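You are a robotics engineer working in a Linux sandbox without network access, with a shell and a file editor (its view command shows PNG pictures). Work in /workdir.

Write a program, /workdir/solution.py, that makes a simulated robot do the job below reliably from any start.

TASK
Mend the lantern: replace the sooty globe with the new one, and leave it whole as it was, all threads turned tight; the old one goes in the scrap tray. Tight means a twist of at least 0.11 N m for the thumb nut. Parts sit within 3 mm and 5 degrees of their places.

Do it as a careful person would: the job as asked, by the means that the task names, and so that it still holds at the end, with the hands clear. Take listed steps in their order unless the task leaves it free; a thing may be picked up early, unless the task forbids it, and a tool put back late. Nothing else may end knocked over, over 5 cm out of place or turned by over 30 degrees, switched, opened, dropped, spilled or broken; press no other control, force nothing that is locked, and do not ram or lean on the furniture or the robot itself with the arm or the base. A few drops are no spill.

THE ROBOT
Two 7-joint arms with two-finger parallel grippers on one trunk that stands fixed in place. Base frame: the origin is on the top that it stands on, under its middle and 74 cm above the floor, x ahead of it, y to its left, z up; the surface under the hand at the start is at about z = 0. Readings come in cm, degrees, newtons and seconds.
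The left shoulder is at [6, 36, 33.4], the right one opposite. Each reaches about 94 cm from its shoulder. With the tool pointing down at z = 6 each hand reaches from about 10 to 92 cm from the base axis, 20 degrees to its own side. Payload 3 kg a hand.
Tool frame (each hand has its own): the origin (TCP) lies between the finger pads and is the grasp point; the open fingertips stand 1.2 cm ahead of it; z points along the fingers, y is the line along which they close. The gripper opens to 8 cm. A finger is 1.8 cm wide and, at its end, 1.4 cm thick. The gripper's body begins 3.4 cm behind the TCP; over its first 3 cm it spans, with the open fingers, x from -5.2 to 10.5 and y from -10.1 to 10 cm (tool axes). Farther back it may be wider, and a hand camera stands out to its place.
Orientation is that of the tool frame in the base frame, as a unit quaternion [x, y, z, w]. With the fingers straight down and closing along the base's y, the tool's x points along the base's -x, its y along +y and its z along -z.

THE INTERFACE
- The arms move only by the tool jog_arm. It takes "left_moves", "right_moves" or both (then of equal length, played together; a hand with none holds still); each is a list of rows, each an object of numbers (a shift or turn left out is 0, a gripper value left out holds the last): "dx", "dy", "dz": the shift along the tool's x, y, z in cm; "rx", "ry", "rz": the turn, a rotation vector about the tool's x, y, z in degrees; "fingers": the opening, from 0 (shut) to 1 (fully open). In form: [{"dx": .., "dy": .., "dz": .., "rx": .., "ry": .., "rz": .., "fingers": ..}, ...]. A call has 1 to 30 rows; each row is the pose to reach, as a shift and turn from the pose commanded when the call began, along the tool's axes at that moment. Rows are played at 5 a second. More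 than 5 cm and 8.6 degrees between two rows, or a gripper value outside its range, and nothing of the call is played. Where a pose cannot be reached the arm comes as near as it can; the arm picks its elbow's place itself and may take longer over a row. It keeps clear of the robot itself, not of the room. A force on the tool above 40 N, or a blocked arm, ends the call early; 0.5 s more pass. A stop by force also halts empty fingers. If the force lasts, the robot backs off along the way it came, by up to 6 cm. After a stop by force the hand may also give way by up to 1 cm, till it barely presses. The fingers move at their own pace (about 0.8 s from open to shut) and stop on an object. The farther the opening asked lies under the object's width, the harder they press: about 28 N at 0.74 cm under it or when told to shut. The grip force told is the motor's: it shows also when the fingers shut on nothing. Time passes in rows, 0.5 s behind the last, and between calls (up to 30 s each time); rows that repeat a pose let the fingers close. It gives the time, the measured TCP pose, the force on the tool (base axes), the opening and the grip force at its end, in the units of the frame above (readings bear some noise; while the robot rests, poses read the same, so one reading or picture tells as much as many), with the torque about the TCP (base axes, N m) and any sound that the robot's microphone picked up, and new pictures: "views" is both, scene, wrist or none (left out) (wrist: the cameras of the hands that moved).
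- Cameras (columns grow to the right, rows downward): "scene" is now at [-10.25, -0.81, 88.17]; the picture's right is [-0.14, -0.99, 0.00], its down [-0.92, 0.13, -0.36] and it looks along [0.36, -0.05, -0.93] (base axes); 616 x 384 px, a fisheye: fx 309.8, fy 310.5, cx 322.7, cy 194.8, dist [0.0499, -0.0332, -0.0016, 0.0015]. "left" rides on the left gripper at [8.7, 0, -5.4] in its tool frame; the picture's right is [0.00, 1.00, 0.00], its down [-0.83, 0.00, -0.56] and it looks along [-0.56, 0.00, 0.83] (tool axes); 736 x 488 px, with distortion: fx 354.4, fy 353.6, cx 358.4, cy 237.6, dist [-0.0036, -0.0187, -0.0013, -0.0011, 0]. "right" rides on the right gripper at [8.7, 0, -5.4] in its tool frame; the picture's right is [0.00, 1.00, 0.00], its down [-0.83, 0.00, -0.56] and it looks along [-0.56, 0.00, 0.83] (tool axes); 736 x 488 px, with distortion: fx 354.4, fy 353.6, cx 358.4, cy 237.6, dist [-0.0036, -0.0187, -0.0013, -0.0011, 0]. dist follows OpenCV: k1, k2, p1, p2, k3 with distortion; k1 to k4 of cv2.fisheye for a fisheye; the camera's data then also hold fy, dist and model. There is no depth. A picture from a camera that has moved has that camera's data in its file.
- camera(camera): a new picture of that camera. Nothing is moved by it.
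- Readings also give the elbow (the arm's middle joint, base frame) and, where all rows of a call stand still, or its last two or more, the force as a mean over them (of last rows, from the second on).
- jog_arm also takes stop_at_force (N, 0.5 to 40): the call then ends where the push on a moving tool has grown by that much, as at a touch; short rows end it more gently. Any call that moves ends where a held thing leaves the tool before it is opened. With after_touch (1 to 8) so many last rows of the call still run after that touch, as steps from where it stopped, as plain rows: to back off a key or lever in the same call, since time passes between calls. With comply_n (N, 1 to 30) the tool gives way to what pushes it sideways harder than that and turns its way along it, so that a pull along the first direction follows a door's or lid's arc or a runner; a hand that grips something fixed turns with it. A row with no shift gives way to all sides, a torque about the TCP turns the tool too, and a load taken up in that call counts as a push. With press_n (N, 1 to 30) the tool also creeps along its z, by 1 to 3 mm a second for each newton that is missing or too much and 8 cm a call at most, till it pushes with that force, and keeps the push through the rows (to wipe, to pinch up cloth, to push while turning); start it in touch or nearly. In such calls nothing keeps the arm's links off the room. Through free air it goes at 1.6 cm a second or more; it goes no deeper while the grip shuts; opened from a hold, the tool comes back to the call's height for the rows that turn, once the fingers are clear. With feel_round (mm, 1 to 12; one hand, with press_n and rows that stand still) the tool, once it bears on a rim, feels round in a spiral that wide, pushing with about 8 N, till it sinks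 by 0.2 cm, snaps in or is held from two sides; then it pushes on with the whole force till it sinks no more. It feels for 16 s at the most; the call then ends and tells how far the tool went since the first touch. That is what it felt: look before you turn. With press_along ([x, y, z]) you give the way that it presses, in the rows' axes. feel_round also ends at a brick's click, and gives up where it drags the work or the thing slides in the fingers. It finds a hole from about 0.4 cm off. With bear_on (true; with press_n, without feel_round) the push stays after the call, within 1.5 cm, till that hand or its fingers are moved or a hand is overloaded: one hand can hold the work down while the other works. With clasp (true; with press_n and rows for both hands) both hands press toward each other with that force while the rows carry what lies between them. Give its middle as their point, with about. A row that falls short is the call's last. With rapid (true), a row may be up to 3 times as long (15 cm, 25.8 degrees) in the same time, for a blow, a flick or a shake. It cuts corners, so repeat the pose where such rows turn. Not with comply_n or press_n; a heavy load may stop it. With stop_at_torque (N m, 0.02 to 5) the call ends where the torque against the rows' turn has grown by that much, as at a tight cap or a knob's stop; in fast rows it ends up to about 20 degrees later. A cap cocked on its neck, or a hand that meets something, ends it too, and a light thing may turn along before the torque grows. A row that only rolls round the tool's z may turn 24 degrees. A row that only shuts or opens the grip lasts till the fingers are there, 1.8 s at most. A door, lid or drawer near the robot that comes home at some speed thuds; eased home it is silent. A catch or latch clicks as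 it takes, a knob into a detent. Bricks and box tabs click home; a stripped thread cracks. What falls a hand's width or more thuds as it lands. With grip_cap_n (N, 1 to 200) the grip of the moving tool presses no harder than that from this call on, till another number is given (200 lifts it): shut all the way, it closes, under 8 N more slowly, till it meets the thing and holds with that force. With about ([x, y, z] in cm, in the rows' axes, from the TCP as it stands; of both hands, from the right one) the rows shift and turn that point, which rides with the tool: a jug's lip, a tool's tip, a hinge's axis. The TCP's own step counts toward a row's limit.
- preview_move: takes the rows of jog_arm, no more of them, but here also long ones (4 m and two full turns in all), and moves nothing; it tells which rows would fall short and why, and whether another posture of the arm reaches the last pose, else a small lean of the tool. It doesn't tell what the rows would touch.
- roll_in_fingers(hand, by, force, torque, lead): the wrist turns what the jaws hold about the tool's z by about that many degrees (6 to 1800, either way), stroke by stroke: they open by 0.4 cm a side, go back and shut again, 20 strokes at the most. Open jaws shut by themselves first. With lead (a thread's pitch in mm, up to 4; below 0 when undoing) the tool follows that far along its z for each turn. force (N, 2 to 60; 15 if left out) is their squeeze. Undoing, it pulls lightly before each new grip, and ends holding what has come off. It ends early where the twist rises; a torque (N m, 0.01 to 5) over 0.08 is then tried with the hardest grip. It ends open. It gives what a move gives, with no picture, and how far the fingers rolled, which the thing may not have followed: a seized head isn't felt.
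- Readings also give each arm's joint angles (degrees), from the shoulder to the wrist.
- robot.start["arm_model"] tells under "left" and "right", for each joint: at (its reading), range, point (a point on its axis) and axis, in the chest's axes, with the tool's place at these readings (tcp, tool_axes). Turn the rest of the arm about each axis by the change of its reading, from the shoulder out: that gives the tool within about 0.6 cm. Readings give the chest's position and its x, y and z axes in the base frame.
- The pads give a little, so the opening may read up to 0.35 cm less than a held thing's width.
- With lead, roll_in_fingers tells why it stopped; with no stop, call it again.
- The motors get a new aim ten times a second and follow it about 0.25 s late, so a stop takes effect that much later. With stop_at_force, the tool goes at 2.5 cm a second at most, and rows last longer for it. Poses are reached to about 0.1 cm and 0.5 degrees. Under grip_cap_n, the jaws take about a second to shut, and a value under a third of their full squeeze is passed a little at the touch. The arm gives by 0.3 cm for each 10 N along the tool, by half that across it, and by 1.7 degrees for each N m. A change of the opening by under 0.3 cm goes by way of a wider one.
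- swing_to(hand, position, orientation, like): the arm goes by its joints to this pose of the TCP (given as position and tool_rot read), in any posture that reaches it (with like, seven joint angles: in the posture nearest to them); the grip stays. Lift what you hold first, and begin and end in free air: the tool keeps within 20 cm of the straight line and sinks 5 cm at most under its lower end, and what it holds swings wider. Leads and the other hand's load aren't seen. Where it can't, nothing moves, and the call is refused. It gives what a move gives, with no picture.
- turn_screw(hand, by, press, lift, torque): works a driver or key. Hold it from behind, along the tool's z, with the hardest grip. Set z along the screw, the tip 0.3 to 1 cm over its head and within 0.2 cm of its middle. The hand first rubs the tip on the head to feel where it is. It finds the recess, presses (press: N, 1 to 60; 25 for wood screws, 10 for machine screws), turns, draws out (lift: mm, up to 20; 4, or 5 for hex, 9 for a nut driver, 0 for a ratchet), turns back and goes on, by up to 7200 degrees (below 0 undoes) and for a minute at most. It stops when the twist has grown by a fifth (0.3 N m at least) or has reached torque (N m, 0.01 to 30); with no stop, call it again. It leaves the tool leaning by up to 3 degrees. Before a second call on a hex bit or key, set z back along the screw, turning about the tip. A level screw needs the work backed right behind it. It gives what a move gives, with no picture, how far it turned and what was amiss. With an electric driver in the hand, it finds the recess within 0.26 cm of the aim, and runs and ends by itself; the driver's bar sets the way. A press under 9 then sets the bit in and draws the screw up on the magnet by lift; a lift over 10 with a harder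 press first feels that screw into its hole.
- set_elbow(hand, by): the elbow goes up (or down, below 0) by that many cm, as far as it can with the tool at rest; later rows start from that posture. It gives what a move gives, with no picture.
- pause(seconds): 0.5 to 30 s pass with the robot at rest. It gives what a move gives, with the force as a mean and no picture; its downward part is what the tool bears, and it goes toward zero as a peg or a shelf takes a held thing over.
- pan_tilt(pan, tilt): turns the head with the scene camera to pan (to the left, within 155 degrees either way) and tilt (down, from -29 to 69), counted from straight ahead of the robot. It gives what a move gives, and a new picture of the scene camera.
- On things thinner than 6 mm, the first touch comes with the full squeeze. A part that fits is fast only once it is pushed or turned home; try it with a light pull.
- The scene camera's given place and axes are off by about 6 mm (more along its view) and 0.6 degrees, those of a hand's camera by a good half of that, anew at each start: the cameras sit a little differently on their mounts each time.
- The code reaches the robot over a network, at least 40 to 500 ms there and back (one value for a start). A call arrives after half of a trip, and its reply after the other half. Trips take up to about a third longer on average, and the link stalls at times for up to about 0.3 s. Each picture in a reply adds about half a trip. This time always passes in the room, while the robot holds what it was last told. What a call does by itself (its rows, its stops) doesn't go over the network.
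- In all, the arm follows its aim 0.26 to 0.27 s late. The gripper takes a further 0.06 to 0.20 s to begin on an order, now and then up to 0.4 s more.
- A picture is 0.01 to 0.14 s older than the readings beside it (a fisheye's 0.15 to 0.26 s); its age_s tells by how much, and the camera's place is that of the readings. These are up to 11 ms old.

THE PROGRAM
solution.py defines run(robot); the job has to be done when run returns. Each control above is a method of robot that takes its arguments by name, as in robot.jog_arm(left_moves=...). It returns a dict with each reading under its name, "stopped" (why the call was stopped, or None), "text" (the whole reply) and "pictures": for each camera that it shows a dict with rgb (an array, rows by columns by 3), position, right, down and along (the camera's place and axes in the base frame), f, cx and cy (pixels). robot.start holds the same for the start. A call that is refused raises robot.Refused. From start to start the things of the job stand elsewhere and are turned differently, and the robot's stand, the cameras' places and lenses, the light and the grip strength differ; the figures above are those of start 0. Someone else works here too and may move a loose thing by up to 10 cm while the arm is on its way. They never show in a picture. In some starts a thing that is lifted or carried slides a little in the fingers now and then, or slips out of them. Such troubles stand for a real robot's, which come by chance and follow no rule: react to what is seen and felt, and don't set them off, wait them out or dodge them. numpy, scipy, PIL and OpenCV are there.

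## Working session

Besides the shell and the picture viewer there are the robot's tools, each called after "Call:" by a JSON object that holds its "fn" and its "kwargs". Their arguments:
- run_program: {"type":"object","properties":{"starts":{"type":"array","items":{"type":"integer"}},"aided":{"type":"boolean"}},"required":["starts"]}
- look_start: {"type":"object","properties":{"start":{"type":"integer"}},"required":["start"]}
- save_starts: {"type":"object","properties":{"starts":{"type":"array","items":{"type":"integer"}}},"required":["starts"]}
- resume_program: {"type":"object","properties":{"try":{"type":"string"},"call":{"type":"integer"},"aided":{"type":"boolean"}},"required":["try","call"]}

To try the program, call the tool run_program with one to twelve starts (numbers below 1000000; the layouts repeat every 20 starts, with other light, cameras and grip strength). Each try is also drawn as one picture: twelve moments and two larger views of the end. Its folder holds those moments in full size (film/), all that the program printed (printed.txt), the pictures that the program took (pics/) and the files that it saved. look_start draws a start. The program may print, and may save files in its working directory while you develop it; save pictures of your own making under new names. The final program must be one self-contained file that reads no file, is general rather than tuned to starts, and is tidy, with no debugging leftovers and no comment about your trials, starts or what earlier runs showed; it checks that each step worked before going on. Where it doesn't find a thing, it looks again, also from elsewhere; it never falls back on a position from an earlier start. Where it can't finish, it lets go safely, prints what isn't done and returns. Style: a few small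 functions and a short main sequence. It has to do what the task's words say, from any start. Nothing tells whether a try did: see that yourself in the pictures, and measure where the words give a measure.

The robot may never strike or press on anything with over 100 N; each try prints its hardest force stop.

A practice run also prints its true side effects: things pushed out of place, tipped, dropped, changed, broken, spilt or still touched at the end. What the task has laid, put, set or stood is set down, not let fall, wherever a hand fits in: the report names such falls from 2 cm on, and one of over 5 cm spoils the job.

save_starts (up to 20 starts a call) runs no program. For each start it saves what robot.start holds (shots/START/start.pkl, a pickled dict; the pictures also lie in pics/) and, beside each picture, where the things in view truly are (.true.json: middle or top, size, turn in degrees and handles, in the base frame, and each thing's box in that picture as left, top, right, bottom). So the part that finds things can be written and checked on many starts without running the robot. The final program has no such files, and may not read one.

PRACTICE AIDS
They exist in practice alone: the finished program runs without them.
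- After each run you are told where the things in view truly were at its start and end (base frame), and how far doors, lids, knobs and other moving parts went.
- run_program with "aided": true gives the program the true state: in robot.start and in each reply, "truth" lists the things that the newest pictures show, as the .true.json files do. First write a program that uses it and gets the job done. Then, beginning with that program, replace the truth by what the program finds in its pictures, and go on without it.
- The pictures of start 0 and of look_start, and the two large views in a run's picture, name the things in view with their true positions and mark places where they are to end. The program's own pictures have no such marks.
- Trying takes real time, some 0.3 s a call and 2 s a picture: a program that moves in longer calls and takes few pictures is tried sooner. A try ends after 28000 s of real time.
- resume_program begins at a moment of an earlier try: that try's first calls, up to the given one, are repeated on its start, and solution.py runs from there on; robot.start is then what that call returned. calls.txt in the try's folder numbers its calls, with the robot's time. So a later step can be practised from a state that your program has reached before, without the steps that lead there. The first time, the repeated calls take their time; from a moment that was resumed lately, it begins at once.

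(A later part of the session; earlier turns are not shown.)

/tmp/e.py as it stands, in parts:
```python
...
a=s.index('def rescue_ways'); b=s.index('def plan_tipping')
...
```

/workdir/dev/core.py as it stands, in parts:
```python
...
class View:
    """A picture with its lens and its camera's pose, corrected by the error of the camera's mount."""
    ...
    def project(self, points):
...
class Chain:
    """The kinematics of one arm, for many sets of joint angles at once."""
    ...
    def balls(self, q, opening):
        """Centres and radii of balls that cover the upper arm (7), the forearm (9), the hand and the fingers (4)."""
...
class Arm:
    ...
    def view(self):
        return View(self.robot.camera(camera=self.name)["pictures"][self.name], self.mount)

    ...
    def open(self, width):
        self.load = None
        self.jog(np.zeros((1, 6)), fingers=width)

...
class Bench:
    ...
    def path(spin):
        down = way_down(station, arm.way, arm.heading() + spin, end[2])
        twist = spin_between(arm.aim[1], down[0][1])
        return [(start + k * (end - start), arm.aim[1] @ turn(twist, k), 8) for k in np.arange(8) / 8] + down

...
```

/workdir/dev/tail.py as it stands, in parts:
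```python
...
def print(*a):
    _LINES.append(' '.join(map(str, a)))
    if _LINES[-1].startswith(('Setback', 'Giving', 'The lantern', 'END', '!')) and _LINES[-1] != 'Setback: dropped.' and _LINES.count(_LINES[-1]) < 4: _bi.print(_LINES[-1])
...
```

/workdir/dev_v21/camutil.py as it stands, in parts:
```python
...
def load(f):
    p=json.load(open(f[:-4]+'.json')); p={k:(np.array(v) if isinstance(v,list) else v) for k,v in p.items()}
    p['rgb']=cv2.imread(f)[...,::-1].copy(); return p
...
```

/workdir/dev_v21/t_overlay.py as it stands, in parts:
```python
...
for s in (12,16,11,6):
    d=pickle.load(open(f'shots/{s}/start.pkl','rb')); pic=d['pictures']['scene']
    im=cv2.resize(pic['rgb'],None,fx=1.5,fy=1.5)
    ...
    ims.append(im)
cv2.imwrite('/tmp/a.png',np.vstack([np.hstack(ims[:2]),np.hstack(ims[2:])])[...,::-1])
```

Call:
{"fn": "run_program", "kwargs": {"starts": [42,48,56,58,59,43,44,45], "aided": true}}

```text
start 42: the program ran to its end; ended at 528 s after 266 calls; force stops 0; side effects: lantern globe broken; picture: runs/028_start42/film.png
truly, at the start (base frame, cm): gas lantern middle [35.7, 2.6, 10.4], turned -96.0 degrees; new globe middle [19.8, 10.5, 3.1], turned 79.0 degrees; hood middle [35.7, 2.6, 17.7], turned -96.0 degrees; thumb nut middle [35.7, 2.6, 20.1], turned -96.0 degrees; sooty globe middle [35.7, 2.6, 13.5], turned -96.0 degrees; scrap tray top [19.6, -4.9, 0.4], turned -84.0 degrees; leaflet middle [53.8, -28.9, 13.3], turned -107.0 degrees
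truly, at the end (base frame, cm): gas lantern middle [35.8, 2.9, 10.4], turned -91.0 degrees; new globe middle [-1249.0, 33.8, -6071.3], turned 132.0 degrees; hood middle [35.0, -15.9, 1.6], turned -76.0 degrees; thumb nut middle [32.0, 19.8, 0.8], turned -114.0 degrees; sooty globe middle [20.0, -5.1, 3.5], turned -121.0 degrees; scrap tray top [19.6, -4.9, 0.4], turned -84.0 degrees
Setback: the nut is no longer between the fingers.
! dropped new globe off 6.0 -> [-1249.0, 33.8, -6071.3] 30
Setback: the new globe isn't where it was.
Setback: the new globe isn't where it was.
Setback: no hand has room to get at the new globe.
Setback: no hand has room to get at the new globe.
Setback: no hand has room to get at the new globe.
Giving up, as it went wrong too often. Not done: set the new globe in, put the hood back, screw the thumb nut tight.
END clock 528.2 calls 266 views 52 cpu 58

start 48: the program ran to its end; ended at 1085 s after 580 calls; force stops 0; side effects: none; picture: runs/028_start48/film.png
truly, at the start (base frame, cm): gas lantern middle [39.2, 0.6, 10.4], turned -108.0 degrees; new globe middle [29.5, 19.4, 3.1], turned 5.0 degrees; hood middle [39.2, 0.6, 17.7], turned -108.0 degrees; thumb nut middle [39.2, 0.6, 20.1], turned -108.0 degrees; sooty globe middle [39.2, 0.6, 13.5], turned -108.0 degrees; scrap tray top [21.3, -10.5, 0.4], turned -56.0 degrees; leaflet middle [62.1, -21.5, 13.3], turned -93.0 degrees
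truly, at the end (base frame, cm): gas lantern middle [40.6, 2.4, 10.4], turned -108.0 degrees; new globe middle [40.6, 2.5, 13.5], turned 159.0 degrees; hood middle [40.6, 2.4, 17.7], turned 36.0 degrees; thumb nut middle [40.6, 2.4, 20.0], turned 83.0 degrees; sooty globe middle [20.9, -9.8, 3.5], turned -94.0 degrees; scrap tray top [21.3, -10.5, 0.4], turned -56.0 degrees
! dropped new globe off 6.0 -> [33.1, 10.7, 3.1] 180
! dropped hood off 2.0 -> [27.9, 1.6, 1.6] 0
! dropped nut off 6.0 -> [37.8, -10.8, 0.8] 180
! set nut left (0, 4.6, -33) True seen 0 true 90
! set nut right (0, 4.6, -33) False seen 0 true 0
The lantern is mended.
END clock 1084.7 calls 580 views 117 cpu 88

start 56: the program ran to its end; ended at 1013 s after 636 calls; force stops 0; side effects: none; picture: runs/028_start56/film.png
truly, at the start (base frame, cm): gas lantern middle [29.1, 5.8, 10.4], turned -142.0 degrees; new globe middle [41.8, 27.0, 3.1], turned 1.0 degrees; hood middle [29.1, 5.8, 17.7], turned -142.0 degrees; thumb nut middle [29.1, 5.8, 20.1], turned -142.0 degrees; sooty globe middle [29.1, 5.8, 13.5], turned -142.0 degrees; scrap tray top [20.0, -16.2, 0.4], turned -105.0 degrees; leaflet middle [52.9, -8.1, 13.3], turned -101.0 degrees
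truly, at the end (base frame, cm): gas lantern middle [28.7, 6.7, 10.4], turned -142.0 degrees; new globe middle [28.7, 6.7, 13.5], turned -43.0 degrees; hood middle [28.6, 6.7, 17.7], turned 105.0 degrees; thumb nut middle [28.7, 6.7, 20.0], turned -119.0 degrees; sooty globe middle [19.6, -16.4, 3.5], turned -148.0 degrees; scrap tray top [19.9, -16.4, 0.4], turned -107.0 degrees
! dropped new globe off 8.0 -> [50.4, 43.7, 2.8] 90
Setback: the new globe isn't where it was.
Setback: the new globe isn't where it was.
! set new globe left (52, 7.6, 0) False seen 0 true 180
Setback: the new globe is no longer between the fingers.
! dropped hood off 2.0 -> [26.9, -6.8, 1.6] 0
Setback: the hood is no longer between the fingers.
! dropped nut off 6.0 -> [26.6, 14.7, 0.8] 180
Setback: the nut is no longer between the fingers.
The lantern is mended.
END clock 1013.2 calls 636 views 128 cpu 106

start 58: the program ran to its end; ended at 1241 s after 786 calls; force stops 58, the hardest at 56 N; side effects: none; picture: runs/028_start58/film.png
truly, at the start (base frame, cm): gas lantern middle [34.2, 2.2, 10.4], turned -65.0 degrees; new globe middle [26.7, 27.0, 3.1], turned -33.0 degrees; hood middle [34.2, 2.2, 17.7], turned -65.0 degrees; thumb nut middle [34.2, 2.2, 20.1], turned -65.0 degrees; sooty globe middle [34.2, 2.2, 13.5], turned -65.0 degrees; scrap tray top [25.9, -24.1, 0.4], turned -92.0 degrees; leaflet middle [52.4, -29.4, 13.3], turned -89.0 degrees
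truly, at the end (base frame, cm): gas lantern middle [34.3, 2.0, 10.4], turned -66.0 degrees; new globe middle [34.2, 2.0, 13.5], turned -33.0 degrees; hood middle [34.2, 1.9, 17.7], turned -86.0 degrees; thumb nut middle [34.3, 2.0, 20.0], turned -11.0 degrees; sooty globe middle [26.0, -24.9, 3.5], turned -63.0 degrees; scrap tray top [25.9, -24.1, 0.4], turned -92.0 degrees
approach', 'reach_for'] [70.13 15.27 34.33] ['stopped in row 3 (left hand): the force on the tool passed i']
! contact 509 ['approach', 'reach_for'] [70.2  15.41 32.16] ['stopped in row 3 (left hand): the force on the tool passed i']
! contact 512 ['close_in', 'put_right'] [70.3  15.35 30.96] ['stopped in row 2 (left hand): the force on the tool passed i']
! contact 516 ['swing', 'go_over'] [70.26 15.06 36.2 ] ['stopped (left hand): the force on the tool passed its limit ']
! contact 517 ['swing', 'go_over'] [70.06 15.47 35.56] ['stopped (left hand): the force on the tool passed its limit ']
! contact 518 ['swing', 'go_over'] [69.97 16.26 35.43] ['stopped (left hand): the force on the tool passed its limit ']
! contact 519 ['swing', 'go_over'] [69.94 16.12 35.15] ['stopped (left hand): the force on the tool passed its limit ']
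! contact 520 ['swing', 'go_over'] [69.98 16.48 35.24] ['stopped (left hand): the force on the tool passed its limit ']
! contact 526 ['approach', 'reach_for'] [70.24 15.28 35.89] ['stopped in row 2 (left hand): the force on the tool passed i']
! contact 528 ['approach', 'reach_for'] [70.28 15.3  32.76] ['stopped in row 3 (left hand): the force on the tool passed i']
! contact 531 ['close_in', 'put_right'] [70.28 15.22 28.4 ] ['stopped in row 3 (left hand): the force on the tool passed i']
! contact 539 ['approach', 'reach_for'] [70.1  15.2  34.58] ['stopped in row 3 (left hand): the force on the tool passed i']
! contact 541 ['approach', 'reach_for'] [70.09 14.99 33.89] ['stopped in row 2 (left hand): the force on the tool passed i']
! contact 546 ['close_in', 'put_right'] [69.98 15.1   3.7 ] ['stopped in row 5 (left hand): the force on the tool passed i']
! contact 554 ['approach', 'reach_for'] [70.18 15.01 35.58] ['stopped in row 2 (left hand): the force on the tool passed i']
! contact 559 ['close_in', 'put_right'] [69.85 14.98  5.14] ['stopped in row 2 (left hand): the force on the tool passed i']
! contact 567 ['approach', 'reach_for'] [70.04 14.74 32.43] ['stopped in row 3 (left hand): the force on the tool passed i']
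! contact 569 ['approach', 'reach_for'] [70.03 15.09 18.08] ['stopped in row 7 (left hand): the force on the tool passed i']
! contact 573 ['close_in', 'put_right'] [70.07 15.03 18.13] ['stopped in row 2 (left hand): the force on the tool passed i']
! set nut left (25, 4.6, 0) True seen 90 true 90
! set nut right (52, 4.6, 0) False seen 0 true 0
The lantern is mended.
END clock 1240.8 calls 786 views 151 cpu 138

start 59: the program ran to its end; ended at 1208 s after 599 calls; force stops 0; side effects: none; picture: runs/028_start59/film.png
truly, at the start (base frame, cm): gas lantern middle [17.7, 5.9, 10.4], turned -68.0 degrees; new globe middle [25.3, 20.9, 3.1], turned 76.0 degrees; hood middle [17.7, 5.9, 17.7], turned -68.0 degrees; thumb nut middle [17.7, 5.9, 20.1], turned -68.0 degrees; sooty globe middle [17.7, 5.9, 13.5], turned -68.0 degrees; scrap tray top [33.4, -13.2, 0.4], turned -108.0 degrees; leaflet middle [61.9, -3.1, 13.3], turned -89.0 degrees
truly, at the end (base frame, cm): gas lantern middle [17.8, 6.1, 10.4], turned -66.0 degrees; new globe middle [17.8, 6.1, 13.5], turned 73.0 degrees; hood middle [17.8, 6.1, 17.7], turned -157.0 degrees; thumb nut middle [17.8, 6.1, 20.0], turned -94.0 degrees; sooty globe middle [33.0, -14.1, 3.5], turned -64.0 degrees; scrap tray top [33.4, -13.2, 0.4], turned -108.0 degrees
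! dropped new globe off 2.0 -> [17.7, 5.9, 13.5] 0
! dropped hood off 8.0 -> [29.4, 12.0, 1.6] 180
! set hood right (0, 8, -33) True seen 180 true 180
! set hood right (52, 8, 0) True seen 123 true 123
! set hood right (52, 8, 0) False seen 0 true 0
! dropped nut off 8.0 -> [25.6, 5.5, 0.8] 0
! set nut right (50, 4.6, 0) False seen 0 true 0
The lantern is mended.
END clock 1208.2 calls 599 views 116 cpu 92

start 43: the program ran to its end; ended at 864 s after 440 calls; force stops 0; side effects: none; picture: runs/028_start43/film.png
truly, at the start (base frame, cm): gas lantern middle [16.1, 16.3, 10.4], turned -88.0 degrees; new globe middle [18.1, 28.7, 3.1], turned 130.0 degrees; hood middle [16.1, 16.3, 17.7], turned -88.0 degrees; thumb nut middle [16.1, 16.3, 20.1], turned -88.0 degrees; sooty globe middle [16.1, 16.3, 13.5], turned -88.0 degrees; scrap tray top [19.4, -6.8, 0.4], turned -91.0 degrees; leaflet middle [44.5, 3.9, 13.3], turned -83.0 degrees
truly, at the end (base frame, cm): gas lantern middle [16.2, 16.7, 10.4], turned -81.0 degrees; new globe middle [23.4, -5.4, 3.5], turned -64.0 degrees; hood middle [38.0, -27.9, 1.6], turned -80.0 degrees; sooty globe middle [20.0, -10.2, 3.5], turned -101.0 degrees; scrap tray top [21.1, -7.3, 0.4], turned -97.0 degrees
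Setback: the left hand was stopped on its way.
! dropped new globe off 5.0 -> [22.3, -4.6, 4.5] 129
Setback: the new globe isn't where it was.
Setback: the new globe isn't where it was.
Setback: the new globe isn't where it was.
Setback: the fingers closed to 0.4 cm, not on the new globe.
Giving up, as it went wrong too often. Not done: set the new globe in, put the hood back, screw the thumb nut tight.
END clock 863.3 calls 440 views 96 cpu 113

start 44: the program ran to its end; ended at 542 s after 267 calls; force stops 0; side effects: none; picture: runs/028_start44/film.png
truly, at the start (base frame, cm): gas lantern middle [26.6, 16.5, 10.4], turned -97.0 degrees; new globe middle [41.5, 27.6, 3.1], turned 26.0 degrees; hood middle [26.6, 16.5, 17.7], turned -97.0 degrees; thumb nut middle [26.6, 16.5, 20.1], turned -97.0 degrees; sooty globe middle [26.6, 16.5, 13.5], turned -97.0 degrees; scrap tray top [21.1, -0.1, 0.4], turned -91.0 degrees; leaflet middle [59.4, -11.7, 13.3], turned -104.0 degrees
truly, at the end (base frame, cm): gas lantern middle [26.7, 16.6, 10.4], turned -95.0 degrees; new globe middle [76.3, 25.6, 2.7], turned -173.0 degrees; hood middle [35.0, -19.0, 1.6], turned -96.0 degrees; thumb nut middle [40.9, 5.0, 0.8], turned -78.0 degrees; sooty globe middle [20.9, -0.1, 3.5], turned -125.0 degrees; scrap tray top [21.1, -0.1, 0.4], turned -91.0 degrees
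! dropped new globe off 6.0 -> [76.3, 25.6, 2.7] 90
Setback: the new globe isn't where it was.
Setback: the new globe isn't where it was.
Setback: no hand has room to get at the new globe.
Setback: no hand has room to get at the new globe.
Setback: no hand has room to get at the new globe.
Giving up, as it went wrong too often. Not done: set the new globe in, put the hood back, screw the thumb nut tight.
END clock 541.6 calls 267 views 52 cpu 55

start 45: the program ran to its end; ended at 600 s after 335 calls; force stops 0; side effects: none; picture: runs/028_start45/film.png
truly, at the start (base frame, cm): gas lantern middle [21.7, 21.9, 10.4], turned -117.0 degrees; new globe middle [29.0, 34.9, 3.1], turned 137.0 degrees; hood middle [21.7, 21.9, 17.7], turned -117.0 degrees; thumb nut middle [21.7, 21.9, 20.1], turned -117.0 degrees; sooty globe middle [21.7, 21.9, 13.5], turned -117.0 degrees; scrap tray top [13.3, 0.1, 0.4], turned -81.0 degrees; leaflet middle [59.8, -5.2, 13.3], turned -93.0 degrees
truly, at the end (base frame, cm): gas lantern middle [21.6, 22.0, 10.4], turned -111.0 degrees; new globe middle [21.6, 22.0, 13.5], turned 140.0 degrees; hood middle [41.9, -9.2, 1.6], turned -86.0 degrees; thumb nut middle [38.0, 14.0, 0.8], turned -120.0 degrees; sooty globe middle [13.2, 0.0, 3.5], turned -110.0 degrees; scrap tray top [13.3, 0.1, 0.4], turned -81.0 degrees
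Setback: the nut doesn't come free.
! dropped new globe off 5.0 -> [26.2, 29.4, 3.1] 180
! dropped hood off 6.0 -> [41.9, -9.2, 1.6] 0
Setback: no hand has room to get at the hood.
Setback: no hand has room to get at the hood.
Setback: no hand has room to get at the hood.
Giving up, as it went wrong too often. Not done: put the hood back, screw the thumb nut tight.
END clock 599.5 calls 335 views 63 cpu 48
```

```bash
cd /workdir; n=$(grep -n "was stopped on its way" runs/028_start43/log.txt | head -1 | cut -d: -f1); sed -n "$((n-12)),$((n+3))p" runs/028_start43/log.txt | grep -v "fit \|match" | cut -c1-260; echo; n=$(grep -n "come free" runs/028_start45/log.txt | head -1 | cut -d: -f1); sed -n "$((n-14)),$((n))p" runs/028_start45/log.txt | cut -c1-200; echo; n=$(grep -n "dropped hood" runs/028_start45/log.txt | head -1 | cut -d: -f1); sed -n "$((n)),$((n+30))p" runs/028_start45/log.txt | grep "sight\|options" | cut -c1-150 | head; grep "sight.*leaflet" runs/028_start45/log.txt | cut -c1-150; echo; n=$(grep -n "! contact" runs/028_start58/log.txt | head -1 | cut -d: -f1); sed -n "$((n-6)),$((n+3))p" runs/028_start58/log.txt | grep -v "fit \|match" | cut -c1-200
```

```text
216  422.7 l swing<go_over            p[17.81 29.38 36.03] F[-0.2 -0.4  0.2] Mz-0.02 w7.99 g0.1 q7 -3 
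218  424.3 l approach<reach_for       p[17.81 29.38 36.02] F[-0.3  0.7  0.3] Mz0.03 w7.99 g0.1 q7 -3 
      sight v37 call 219 new globe True score 0.85 [18.12 28.57  0.  ] lie 0 0.0 true [18.1 28.7  0. ] tilt 0
220  427.0 l approach<reach_for       p[18.1  28.62 22.89] F[-0.6 -1.6  0. ] Mz0.01 w7.99 g0.1 q7 -3 
      sight v38 call 221 new globe True score 0.98 [18.09 28.59  0.  ] lie 0 0.0 true [18.1 28.7  0. ] tilt 0
222  429.6 l approach<reach_for       p[18.09 28.61  9.72] F[0.6 0.4 0.4] Mz0.0 w7.99 g0.1 q7 0 
      sight v39 call 223 new globe True score 1.00 [18.09 28.64  0.  ] lie 0 0.0 true [18.1 28.7  0. ] tilt 0
224  431.5 l close_in<fetch           p[18.14 28.61  8.2 ] F[-0.5  0.2  0.3] Mz0.02 w7.99 g0.1 q7 2 
225  433.5 l close_in<fetch           p[18.09 28.66  6.7 ] F[-0.9  0.2  0.2] Mz0.03 w7.99 g0.0 q7 4 stopped in row 6 (left hand): the force on the tool changed by as much as was asked; the commanded pose now lies on the row's line, as far along as the tool got
Setback: the left hand was stopped on its way.
226  434.6 l open<free_hands          p[18.09 28.67  6.71] F[0.  0.4 0.3] Mz0.0 w7.99 g0.0 q7 4 
227  437.6 l rise<free_hands          p[18.1  28.52 35.97] F[ 0.8 -0.4 -0.1] Mz0.01 w7.99 g0.1 q7 -1 
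   options new globe [('left', 58, 0), ('left', 45, 0)] [np.float64(0.5), np.float64(5.9)]

117  216.1 r roll<regrip_nut          p[21.57 22.02 21.64] F[-0.5  0.7 -0.2] Mz0.0 w4.2 g0.0 q7 90 
        fit regrip_nut v[24] nut [21.61 21.98 19.82  0.    0.  ] seen 0.89 err [ 0.01 -0.02  0.07] tilt 0 yaw 106.0
119  217.9 r regrip_nut<unscrew       p[21.57 22.02 21.65] F[ 0.3 -0.3  0. ] Mz-0.03 w4.2 g0.0 q7 90 
120  219.3 r close_on<regrip_nut      p[21.58 22.03 21.64] F[-0.8  0.7  0. ] Mz-0.02 w2.5 g33.7 q7 90 
121  220.7 r bear_down<unscrew        p[21.58 22.04 21.64] F[-1.  -2.9  7.9] Mz0.02 w2.5 g33.9 q7 90 
122  224.4 r roll<unscrew             p[21.65 22.09 21.7 ] F[-1.4 -0.4 10.4] Mz0.03 w2.5 g33.2 q7 -180 
123  225.9 r bear_down<regrip_nut     p[21.65 22.06 21.71] F[-1.5  2.1  2. ] Mz-0.02 w2.5 g33.6 q7 -180 
124  227.3 r open<regrip_nut          p[21.64 21.96 21.65] F[ 0.7  0.  -0.6] Mz-0.03 w4.21 g0.0 q7 -180 
125  230.9 r roll<regrip_nut          p[21.62 22.   21.64] F[ 0.8  0.6 -0.3] Mz0.01 w4.21 g0.0 q7 90 
        fit regrip_nut v[25] nut [21.63 22.01 19.86  0.    0.  ] seen 0.94 err [0.03 0.01 0.01] tilt 0 yaw 25.0
127  232.7 r regrip_nut<unscrew       p[21.62 22.   21.62] F[ 0.1  0.  -0.1] Mz-0.01 w4.21 g0.1 q7 89 
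128  234.3 r close_on<regrip_nut      p[21.63 22.01 21.62] F[ 0.3  0.  -0.2] Mz0.02 w2.46 g33.6 q7 89 
129  235.5 r lift<lift                p[21.6  22.   21.62] F[-0.3  1.5  0.3] Mz0.01 w2.46 g34.4 q7 89 stopped in row 2 (right hand): the force on the tool changed by as much as was asked; the commande
130  236.7 r lift<lift                p[21.61 21.98 21.62] F[-0.2  0.8 -0.1] Mz-0.04 w2.46 g34.6 q7 89 
Setback: the nut doesn't come free.

      sight v62 call 322 lantern True score 0.41 [21.57 22.14  0.  ] lie 0 0.0 true [21.6  22.    0.05] tilt 0
      sight v62 call 322 tray True score 0.60 [13.  1.  0.] lie None 100 true [13.3  0.1  0. ] tilt None
      sight v62 call 322 hood True score 0.27 [8.9 3.2 0. ] lie 123 7.0 true [41.9 -9.2  0. ] tilt 0
   options hood [] 
   options hood [] 
   options hood [] 
   options hood [] 
   options hood [] 
   options hood [] 
   options hood [] 
      sight v0 call 4 leaflet True score 0.60 [61.  -4.5  0. ] lie None -96 
      sight v1 call 6 leaflet True score 0.61 [61.  -4.5  0. ] lie None -92 

      sight v84 call 395 nut True score 0.54 [68.79 14.92  0.  ] lie 90 104.0 true [69.   14.9   0.55] tilt 90
   options nut [('left', 0, -28), ('left', 50, 0), ('left', 0, -16), ('left', 35, 0), ('left', 0, 0), ('left', 25, 0), ('right', 25, 0), ('left', 50, 0), ('right', 50, 0)] [np.float64(5.9)]
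396  631.9 l open<reach_for           p[14.26 96.36 47.5 ] F[-0.3 -0.1  0.1] Mz0.03 w8.0 g0.2 q7 -0 
397  637.9 r swing<park               p[ 14.25 -96.35  47.45] F[ 0.2 -0.3 -0.1] Mz0.01 w8.01 g0.0 q7 -1 
! contact 398 ['swing', 'go_over'] [70.37 28.36 37.08] ['stopped (left hand): the force on the tool passed its limit ']
398  642.0 l swing<go_over            p[70.37 28.36 37.08] F[1.  0.7 0.1] Mz0.02 w8.0 g0.1 q7 -52 stopped (left hand): the force on the tool passed its limit at 40 N (the readings are from after the s
! contact 399 ['swing', 'go_over'] [70.29 27.16 36.8 ] ['stopped (left hand): the force on the tool passed its limit ']
399  643.1 l swing<go_over            p[70.29 27.16 36.8 ] F[ 0.  -0.4 -0.7] Mz0.07 w8.0 g0.1 q7 -52 stopped (left hand): the force on the tool passed its limit at 40 N (the readings are from after th
```

```bash
cd /workdir; python3 - <<'EOF'
import pickle,sys,cv2,numpy as np
sys.path.insert(0,'dev')
from core import *
tiles=[]
for s in (0,3,5,7,9,11,14,18):
    st=pickle.load(open(f'shots/{s}/start.pkl','rb')); v=View(st['pictures']['scene'])
    x,y=np.meshgrid(np.arange(110,-10,-0.4),np.arange(70,-70,-0.4),indexing='ij')
    P=np.stack([x,y,0*x],-1); px=v.project(P).astype(np.float32)
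    im=cv2.remap(np.uint8(v.rgb[...,::-1]),px[...,0],px[...,1],cv2.INTER_LINEAR)
    for X in (70,80,90): cv2.line(im,(0,int((110-X)/0.4)),(349,int((110-X)/0.4)),(0,0,255),1); cv2.putText(im,str(X),(2,int((110-X)/0.4)-2),0,0.4,(255,0,0),1)
    cv2.putText(im,str(s),(150,20),0,0.7,(255,0,0),2); tiles.append(im)
cv2.imwrite('/tmp/a.png',np.vstack([np.hstack(tiles[:4]),np.hstack(tiles[4:])]))
EOF
```

```text
(no output)
```

View /tmp/a.png

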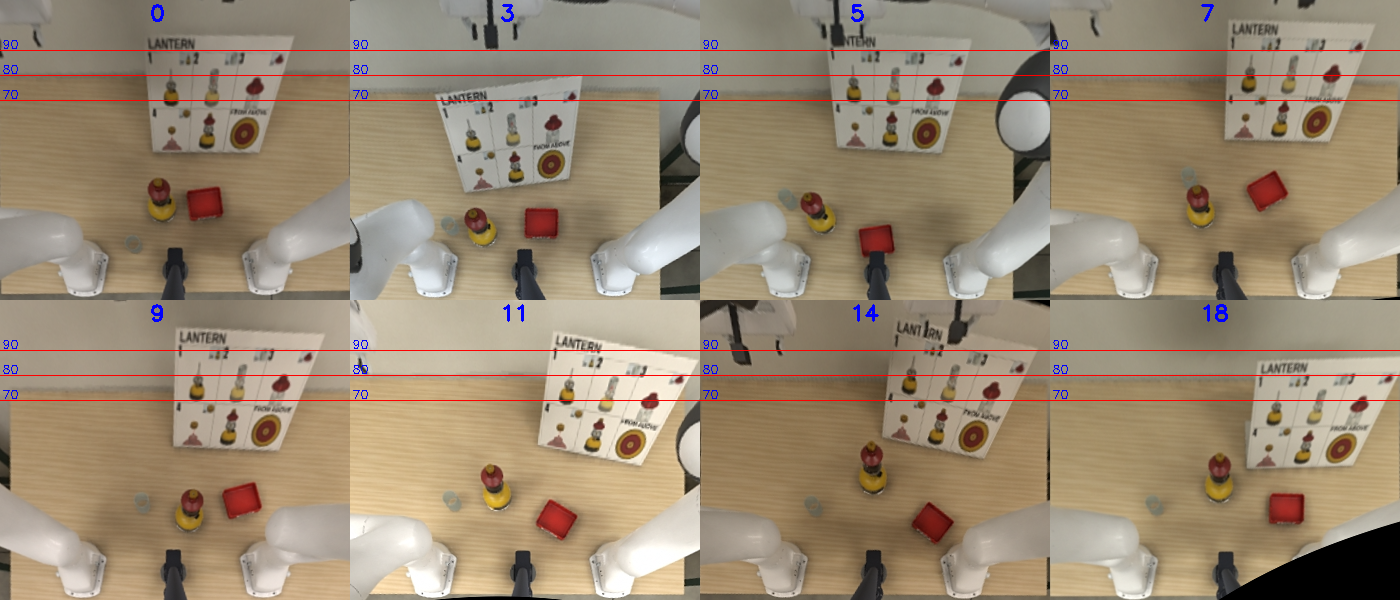

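```bash
cd /workdir; cat > /tmp/wall.py <<'EOF'
import pickle,sys,glob,numpy as np
sys.path.insert(0,'dev')
from core import *
np.set_printoptions(suppress=True,precision=0)
for d in sys.argv[1:]:
    L=pickle.load(open(d+'/log.pkl','rb')); last={}; out=[]
    C={n:Chain(L['model']['arm_model'][n],np.array(L['model']['chest position'])) for n in ('left','right')}
    for n in C: last[n]=C[n].zero
    first={}
    for m in L['moves']:
        n=m[1]; q=np.linspace(last[n],m[4],25); c,r=C[n].balls(q,8); x=(c[...,0]+r).max(1)
        if n not in first: first[n]=(x[0],x.max())
        else: out.append((x.max(),m[2][:5],m[3][0],m[0],x[[0,-1]]))
        last[n]=m[4]
    print(d[-11:],'start',np.round(list(first.values())).tolist(),[(round(o[0]),)+o[1:] for o in sorted(out,key=lambda o:-o[0])[:2]])
EOF
python3 /tmp/wall.py runs/022* runs/023* | cut -c1-210
```

```text
022_start13 start [[66.0, 68.0], [72.0, 75.0]] [(75, 'swing', 'swing', 226, array([53., 23.])), (66, 'swing', 'swing', 21, array([23., 45.]))]
022_start17 start [[70.0, 73.0], [54.0, 59.0]] [(77, 'swing', 'swing', 295, array([23., 41.])), (69, 'swing', 'swing', 7, array([23., 50.]))]
022_start18 start [[60.0, 62.0], [64.0, 68.0]] [(73, 'swing', 'swing', 295, array([55., 23.])), (70, 'swing', 'swing', 485, array([45., 23.]))]
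022_start19 start [[53.0, 57.0], [47.0, 65.0]] [(66, 'swing', 'swing', 280, array([24., 23.])), (64, 'swing', 'swing', 442, array([37., 23.]))]
022_start23 start [[43.0, 43.0], [47.0, 70.0]] [(84, 'swing', 'swing', 261, array([41., 23.])), (78, 'swing', 'swing', 239, array([23., 37.]))]
022_start32 start [[42.0, 48.0], [47.0, 70.0]] [(76, 'swing', 'swing', 227, array([23., 58.])), (76, 'swing', 'swing', 429, array([30., 23.]))]
/022_start6 start [[48.0, 48.0], [54.0, 71.0]] [(76, 'swing', 'swing', 445, array([31., 23.])), (72, 'swing', 'swing', 21, array([23., 31.]))]
/022_start9 start [[64.0, 71.0], [58.0, 58.0]] [(72, 'swing', 'swing', 276, array([23., 49.])), (67, 'swing', 'swing', 462, array([27., 23.]))]
023_start40 start [[65.0, 65.0], [69.0, 71.0]] [(66, 'swing', 'swing', 25, array([23., 35.])), (65, 'swing', 'swing', 267, array([34., 23.]))]
023_start41 start [[48.0, 48.0], [64.0, 78.0]] [(78, 'swing', 'swing', 437, array([42., 23.])), (74, 'swing', 'swing', 25, array([23., 40.]))]
023_start42 start [[68.0, 69.0], [64.0, 67.0]] [(77, 'swing', 'swing', 261, array([23., 39.])), (76, 'swing', 'swing', 221, array([23., 41.]))]
023_start43 start [[39.0, 43.0], [54.0, 71.0]] [(74, 'swing', 'swing', 414, array([26., 23.])), (69, 'swing', 'swing', 21, array([23., 26.]))]
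023_start44 start [[47.0, 47.0], [58.0, 73.0]] [(76, 'swing', 'swing', 466, array([36., 23.])), (71, 'swing', 'swing', 21, array([23., 36.]))]
023_start45 start [[43.0, 50.0], [54.0, 74.0]] [(77, 'swing', 'swing', 440, array([32., 23.])), (73, 'swing', 'swing', 21, array([23., 31.]))]
023_start47 start [[59.0, 60.0], [59.0, 67.0]] [(72, 'swing', 'swing', 401, array([34., 23.])), (67, 'swing', 'swing', 21, array([23., 34.]))]
023_start48 start [[63.0, 65.0], [55.0, 63.0]] [(76, 'swing', 'swing', 171, array([23., 56.])), (72, 'swing', 'swing', 420, array([51., 23.]))]
023_start50 start [[63.0, 68.0], [52.0, 58.0]] [(69, 'swing', 'swing', 245, array([37., 23.])), (67, 'swing', 'swing', 246, array([23., 60.]))]
023_start51 start [[44.0, 51.0], [47.0, 65.0]] [(77, 'swing', 'swing', 285, array([23., 60.])), (73, 'swing', 'swing', 444, array([41., 23.]))]
023_start54 start [[69.0, 70.0], [62.0, 66.0]] [(69, 'swing', 'swing', 256, array([44., 23.])), (68, 'swing', 'swing', 420, array([43., 23.]))]
023_start55 start [[40.0, 45.0], [54.0, 72.0]] [(84, 'swing', 'swing', 487, array([59., 23.])), (81, 'swing', 'swing', 25, array([23., 57.]))]
```

```bash
cd /workdir; ls; ls dev; cat dev/build.sh; wc -l dev/*.py; ls runs | tail -20
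```

```text
dev
dev_v18
dev_v20
dev_v21
pics
runs
shots
solution.py
start0
a1.py
base.py
build.sh
camutil.py
core.py
e1.py
kin.py
mont.py
ovl.py
p1_see.py
p2_plan.py
p3_arm.py
p4_bench.py
p5_job.py
see0.py
t_mast.py
t_overlay.py
t_plan.py
t_plan2.py
t_shape.py
t_sight9.py
t_survey.py
tail.py
x1.py
x2.py
x3.py
x4.py
#!/bin/bash
cd /workdir
cat dev/p1_see.py dev/p2_plan.py dev/p3_arm.py dev/p4_bench.py dev/p5_job.py > dev/core.py
if [ "$1" = final ]; then cp dev/core.py solution.py; else cat dev/core.py dev/tail.py > solution.py; fi
python3 -c "import ast;ast.parse(open('solution.py').read())"; wc -l dev/core.py
   423 dev/a1.py
    47 dev/base.py
    19 dev/camutil.py
  1251 dev/core.py
    23 dev/e1.py
   119 dev/kin.py
    13 dev/mont.py
    17 dev/ovl.py
   243 dev/p1_see.py
   135 dev/p2_plan.py
   152 dev/p3_arm.py
   170 dev/p4_bench.py
   551 dev/p5_job.py
    71 dev/see0.py
    11 dev/t_mast.py
    19 dev/t_overlay.py
    21 dev/t_plan.py
    37 dev/t_plan2.py
    57 dev/t_shape.py
    33 dev/t_sight9.py
    24 dev/t_survey.py
    94 dev/tail.py
    33 dev/x1.py
    25 dev/x2.py
    47 dev/x3.py
    23 dev/x4.py
  3658 total
026_start48
026_start49
026_start51
026_start52
027_start40
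027_start41
027_start42
027_start48
027_start51
027_start53
027_start56
027_start57
028_start42
028_start43
028_start44
028_start45
028_start48
028_start56
028_start58
028_start59
```

```bash
cd /workdir/dev; cat p1_see.py
```

```text
"""Mend the lantern: swap its sooty globe for the new one and screw it together again.

Lengths are in cm, angles in degrees, forces in N. The pose of a round thing is
[x, y, height of its foot, tilt about x, tilt about y] in the base frame.
"""
from collections import defaultdict, namedtuple
from contextlib import suppress

import cv2
import numpy as np
from scipy.linalg import block_diag
from scipy.ndimage import gaussian_filter1d, map_coordinates
from scipy.spatial.transform import Rotation

UP = np.array([0.0, 0.0, 1.0])

# Weights on log RGB; across a real edge of that colour the weighted sum steps by more than 1.
YELLOW, RED, DARK, PALE = np.float32([(0, 2.5, -2.5), (5, -5, 0), (-1, -1, -1), (-8, 0, 8)])

# A contour is the outline of coaxial circles (radius, height); only the sharp circles are fitted.
Contour = namedtuple("Contour", "circles colour count sharp")
SHAPES = {
    "lantern": [Contour([(5.45, 0.2), (5.29, 3.7), (5.12, 4.53), (4.96, 5.08)], YELLOW, 96, (1, 2, 3))],
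    "nut": [Contour([(1.26, 0.5), (1.28, 1.41), (1.2, 1.53)], YELLOW, 48, (0, 1, 2)),
            Contour([(0.324, 1.53)], DARK, 16, (0,))],
    "hood": [Contour([(3.67, 0.14), (1.5, 3.24)], RED, 72, (0, 1)), Contour([(0.342, 3.24)], DARK, 16, (0,))],
    "sooty globe": [Contour([(2.79, 0), (2.78, 6.2)], DARK + PALE / 2, 72, (1,))],
    "new globe": [Contour([(2.79, 0), (2.78, 6.2)], PALE, 72, (0, 1)), Contour([(2.52, 0)], -PALE, 36, (0,))],
}
# The whole profile (radius, height) of a part, and the tilts at which it can come to rest when it falls.
Body = namedtuple("Body", "profile tilts")
BODIES = {
    "nut": Body([(0.8, 0), (0.8, 0.5), (1.27, 0.5), (1.27, 1.53)], (90, 180)),
    "hood": Body([(3.67, 0), (3.67, 0.25), (1.56, 1.7), (1.56, 3.24)], (123, 180)),
    "sooty globe": Body([(2.79, 0), (2.79, 6.2)], (90,)),
    "new globe": Body([(2.79, 0), (2.79, 6.2)], (90,)),
}
# Flat things: corners of the face that is looked for, its colour, and the headings that it may have.
Panel = namedtuple("Panel", "corners colour headings step")
PANELS = {
    "tray": Panel([(-6.5, -5.5, 3), (6.5, -5.5, 3), (6.5, 5.5, 3), (-6.5, 5.5, 3)], RED, range(0, 180, 10), 1.0),
    "leaflet": Panel([(-21, -9.6, 0.3), (21, -9.6, 0.3), (21, 4, 26.4), (-21, 4, 26.4)], PALE, range(-140, -39, 4), 1.5),
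}


def turn(axis, degrees):
    return Rotation.from_rotvec(np.multiply.outer(np.radians(degrees), axis)).as_matrix()


def spin_between(axes, other):
    return Rotation.from_matrix(axes.T @ other).as_rotvec(degrees=True)


def wrap(degrees, period=360):
    return (degrees + period / 2) % period - period / 2


def at(xy, z):
    return np.array([xy[0], xy[1], z], float)


def tilt_of(pose):
    return turn([pose[3], pose[4], 0], 1.0)


def tipped(tilt, heading):
    return turn(UP, heading) @ turn([0, 1.0, 0], tilt)


def extent(name, level, cosine):
    """How far a part reaches from the point at that level on its axis, in a direction with that cosine to the axis."""
    radius, height = np.array(BODIES[name].profile).T
    return np.max(radius * np.sqrt(max(1 - cosine**2, 0)) + (height - level) * cosine)


def middle_height(name, tilt):
    return extent(name, BODIES[name].profile[-1][1] / 2, -np.cos(np.radians(tilt)))


def grid(centre, radius, step):
    offsets = np.arange(-round(radius / step), round(radius / step) + 1) * step
    x, y = np.meshgrid(centre[0] + offsets, centre[1] + offsets)
    return np.stack([x.ravel(), y.ravel(), np.full(x.size, centre[2])], 1)


# ---------------------------------------------------------------- seeing

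class View:
    """A picture with its lens and its camera's pose, corrected by the error of the camera's mount."""

    def __init__(self, picture, mount=np.zeros(6)):
        self.picture = picture
        self.rgb = picture["rgb"].astype(np.float32)
        self.tone = np.log(cv2.GaussianBlur(self.rgb, (0, 0), 0.8) + 8)
        axes = np.array([picture[key] for key in ("right", "down", "along")]).T
        self.given = np.array(picture["position"], float), Rotation.from_matrix(axes).as_matrix()
        self.correct(mount)

    def correct(self, mount):
        position, axes = self.given
        self.mount, self.eye, self.axes = mount, position + axes @ mount[:3], axes @ turn(mount[3:], 1.0)

    def project(self, points):
        x, y, z = np.moveaxis((points - self.eye) @ self.axes, -1, 0)
        lens, k = self.picture, self.picture["dist"]
        if lens["model"] == "fisheye":
            r = np.hypot(x, y) + 1e-9
            a = np.arctan2(r, z)
            gain = a * np.polyval([k[3], k[2], k[1], k[0], 1], a * a) / r
            u, v = x * gain, y * gain
        else:
            x, y = x / np.maximum(z, 0.1), y / np.maximum(z, 0.1)
            r2 = np.minimum(x * x + y * y, 2)
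            gain = np.polyval([k[4], k[1], k[0], 1], r2)
            u = x * gain + 2 * k[2] * x * y + k[3] * (r2 + 2 * x * x)
            v = y * gain + 2 * k[3] * x * y + k[2] * (r2 + 2 * y * y)
        return np.stack([lens["cx"] + lens["f"] * u, lens["cy"] + lens["fy"] * v], -1)

    def shade(self, points, colour):
        return sample(self.tone @ colour, self.project(points))


def sample(image, pixels):
    return map_coordinates(image, [pixels[..., 1], pixels[..., 0]], order=1, cval=np.nan)


def outline(circles, eye, count):
    """Points where the line of sight from eye grazes the circles, their outward directions and circles."""
    angle = np.arange(count) * 2 * np.pi / count
    out = np.stack([np.cos(angle), np.sin(angle), 0 * angle], 1)
    radius, height = np.array(circles, float).T
    circle = ((radius - (eye @ out.T)[..., None]) / (eye[..., 2, None, None] - height)).argmax(-1)
    return out * radius[circle][..., None] + height[circle][..., None] * UP, out, circle


def contrast(view, points, out, colour, width):
    """How well a rim of that colour shows at the points, from about 0 to 1."""
    inside = np.fmax(view.shade(points - 0.3 * width * out, colour), view.shade(points - width * out, colour))
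    step = inside - view.shade(points + width * out, colour)
    return np.nan_to_num(np.clip(step / 2, -0.5, 1)).mean(-1)


def scan_round(view, name, places, width):
    contour = SHAPES[name][0]
    points, out, _ = outline(contour.circles, view.eye - places, 24)
    return contrast(view, places[:, None] + points, out, contour.colour, width)


def scan_panel(view, name, places):
    """The best score of a flat thing at each place, and its heading there."""
    panel = PANELS[name]
    corners = np.array(panel.corners, float)
    sides = np.roll(corners, -1, 0) - corners
    points = (corners + sides * np.linspace(0.1, 0.9, 5)[:, None, None]).reshape(-1, 3)
    out = np.tile(-np.roll(sides / np.linalg.norm(sides, axis=1, keepdims=True), -1, 0), (5, 1))
    scores = np.array([contrast(view, places[:, None] + points @ spin.T, out @ spin.T, panel.colour, panel.step)
                       for spin in turn(UP, panel.headings)])
    return scores.max(0), np.array(panel.headings)[scores.argmax(0)]


def match_silhouette(view, name, place, tilt, headings=range(0, 360, 15)):
    """Match a part that lies near the place at that tilt; gives (score, place under its middle, tilt, heading)."""
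    profile = np.array(BODIES[name].profile)
    rings = profile[:, None, :1] * turn(UP, range(0, 360, 15))[:, :, 0] + (profile[:, None, 1:] - profile[-1, 1] / 2) * UP
    shade = view.tone @ SHAPES[name][0].colour
    heading = 0.0
    for turns in (np.array(headings), np.arange(-15, 16, 5), np.arange(-6, 7, 2)):
        middle = place + UP * middle_height(name, tilt)
        centre = view.project(middle)
        cell = max(np.abs(rings).max() * view.picture["f"] / np.linalg.norm(middle - view.eye) / 28, 0.7)
        patch = sample(shade, centre + cell * np.mgrid[-96:96, -96:96].T)
        patch = np.nan_to_num(np.clip((patch - np.nanmedian(patch)) / 2, 0, 1))
        matches = []
        for angle in heading + turns if tilt % 180 else [0.0]:
            corners = np.int32(16 * ((view.project(middle + rings @ tipped(tilt, angle).T) - centre) / cell + 64))
            mask = np.zeros((128, 128), np.float32)
            for pair in zip(corners, corners[1:]):
                cv2.fillConvexPoly(mask, cv2.convexHull(np.vstack(pair)), 1, shift=4)
            rim = mask - cv2.GaussianBlur(mask, (0, 0), 4)
            _, score, _, pixel = cv2.minMaxLoc(cv2.matchTemplate(patch, rim / rim[rim > 0].sum(), cv2.TM_CCORR))
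            matches.append((score, angle, pixel))
        score, heading, pixel = max(matches)
        slopes = view.project(middle + 0.1 * np.eye(3)[:2]) - centre
        place = place + at(0.1 * np.linalg.lstsq(slopes.T, cell * (np.array(pixel) - 32), rcond=None)[0], 0)
    return score, place, tilt, heading % (180 if "globe" in name else 360)


def find_edges(view, contour, pose, reach):
    """Points of the contour, with the normal and the pixel of the edge that shows within reach of each."""
    tilt = tilt_of(pose)
    points, out, circle = outline(contour.circles, (view.eye - pose[:3]) @ tilt, contour.count)
    pixels, ahead, outside = [view.project((points + 0.01 * d) @ tilt.T + pose[:3]) for d in (0, np.cross(UP, out), out)]
    normals = (ahead - pixels)[:, ::-1] * [1, -1]
    normals *= np.sign((normals * (outside - pixels)).sum(1, keepdims=True)) / np.linalg.norm(normals, axis=1, keepdims=True)
    offsets = np.arange(-reach - 2.5, reach + 2.6, 0.5)
    lines = pixels[:, None] + offsets[:, None] * normals[:, None]
    colours = np.array([sample(view.rgb[..., c], lines) for c in range(3)])
    slope = np.nan_to_num(np.linalg.norm(gaussian_filter1d(colours, 1.5, order=1), axis=0))
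    shade = sample(view.tone @ contour.colour, lines)
    step, middle = shade[:, :-10] - shade[:, 10:], slope[:, 5:-5]
    peak = (middle >= slope[:, 4:-6]) & (middle > slope[:, 6:-4]) & (step > 1)
    merit = np.where(peak, np.sqrt(middle) * np.minimum(step, 3) / (1 + (offsets[5:-5] / reach) ** 2), 0)
    best = merit.argmax(1) + 5
    before, top, after = [slope[np.arange(len(best)), best + k] for k in (-1, 0, 1)]
    offset = offsets[best] + 0.25 * (before - after) / np.minimum(before - 2 * top + after, -1e-6)
    found = (merit.max(1) > 0) & np.isin(circle, contour.sharp)
    return points[found], normals[found], (pixels + offset[:, None] * normals)[found]


def fit(views, things, reaches=(6, 4, 2.5), mount_spread=0.0):
    """Fit things, each (name, guess of its pose, matrix whose columns are that guess's spreads), to their edges.

    With a mount_spread the camera's mount is fitted too. Gives the poses and the share of each outline seen.
    """
    guess = np.concatenate([views[0].mount] + [pose for _, pose, _ in things])
    spread = block_diag(mount_spread * np.eye(6), *[spread for _, _, spread in things])
    spread = spread[:, spread.any(0)]
    change, unit = np.zeros(spread.shape[1]), np.eye(spread.shape[1])

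    def apply(change):
        state = guess + spread @ change
        for view in views:
            view.correct(state[:6])
        return state[6:].reshape(-1, 5)

    def misses(change):
        poses = apply(change)
        return np.concatenate([((view.project(points @ tilt_of(poses[k]).T + poses[k, :3]) - pixels) * normals).sum(1)
                               for view, k, (points, normals, pixels) in edges])

    for reach in reaches:
        poses = apply(change)
        edges = [(view, k, find_edges(view, contour, poses[k], reach))
                 for view in views for k, thing in enumerate(things) for contour in SHAPES[thing[0]]]
        miss = misses(change)
        jacobian = np.array([(misses(change + 1e-3 * column) - miss) / 1e-3 for column in unit])
        for scale in np.geomspace(reach / 2, reach / 5, 6):
            weighted = jacobian / (scale**2 + miss**2) * scale
            change = change - np.linalg.solve(weighted @ jacobian.T + unit, weighted @ miss + change)
            miss = misses(change)
    owners = np.concatenate([np.full(len(found[0]), k) for _, k, found in edges])
    counts = [len(views) * sum(contour.count for contour in SHAPES[name]) for name, _, _ in things]
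    return apply(change), np.bincount(owners[np.abs(miss) < 1], minlength=len(things)) / counts
```

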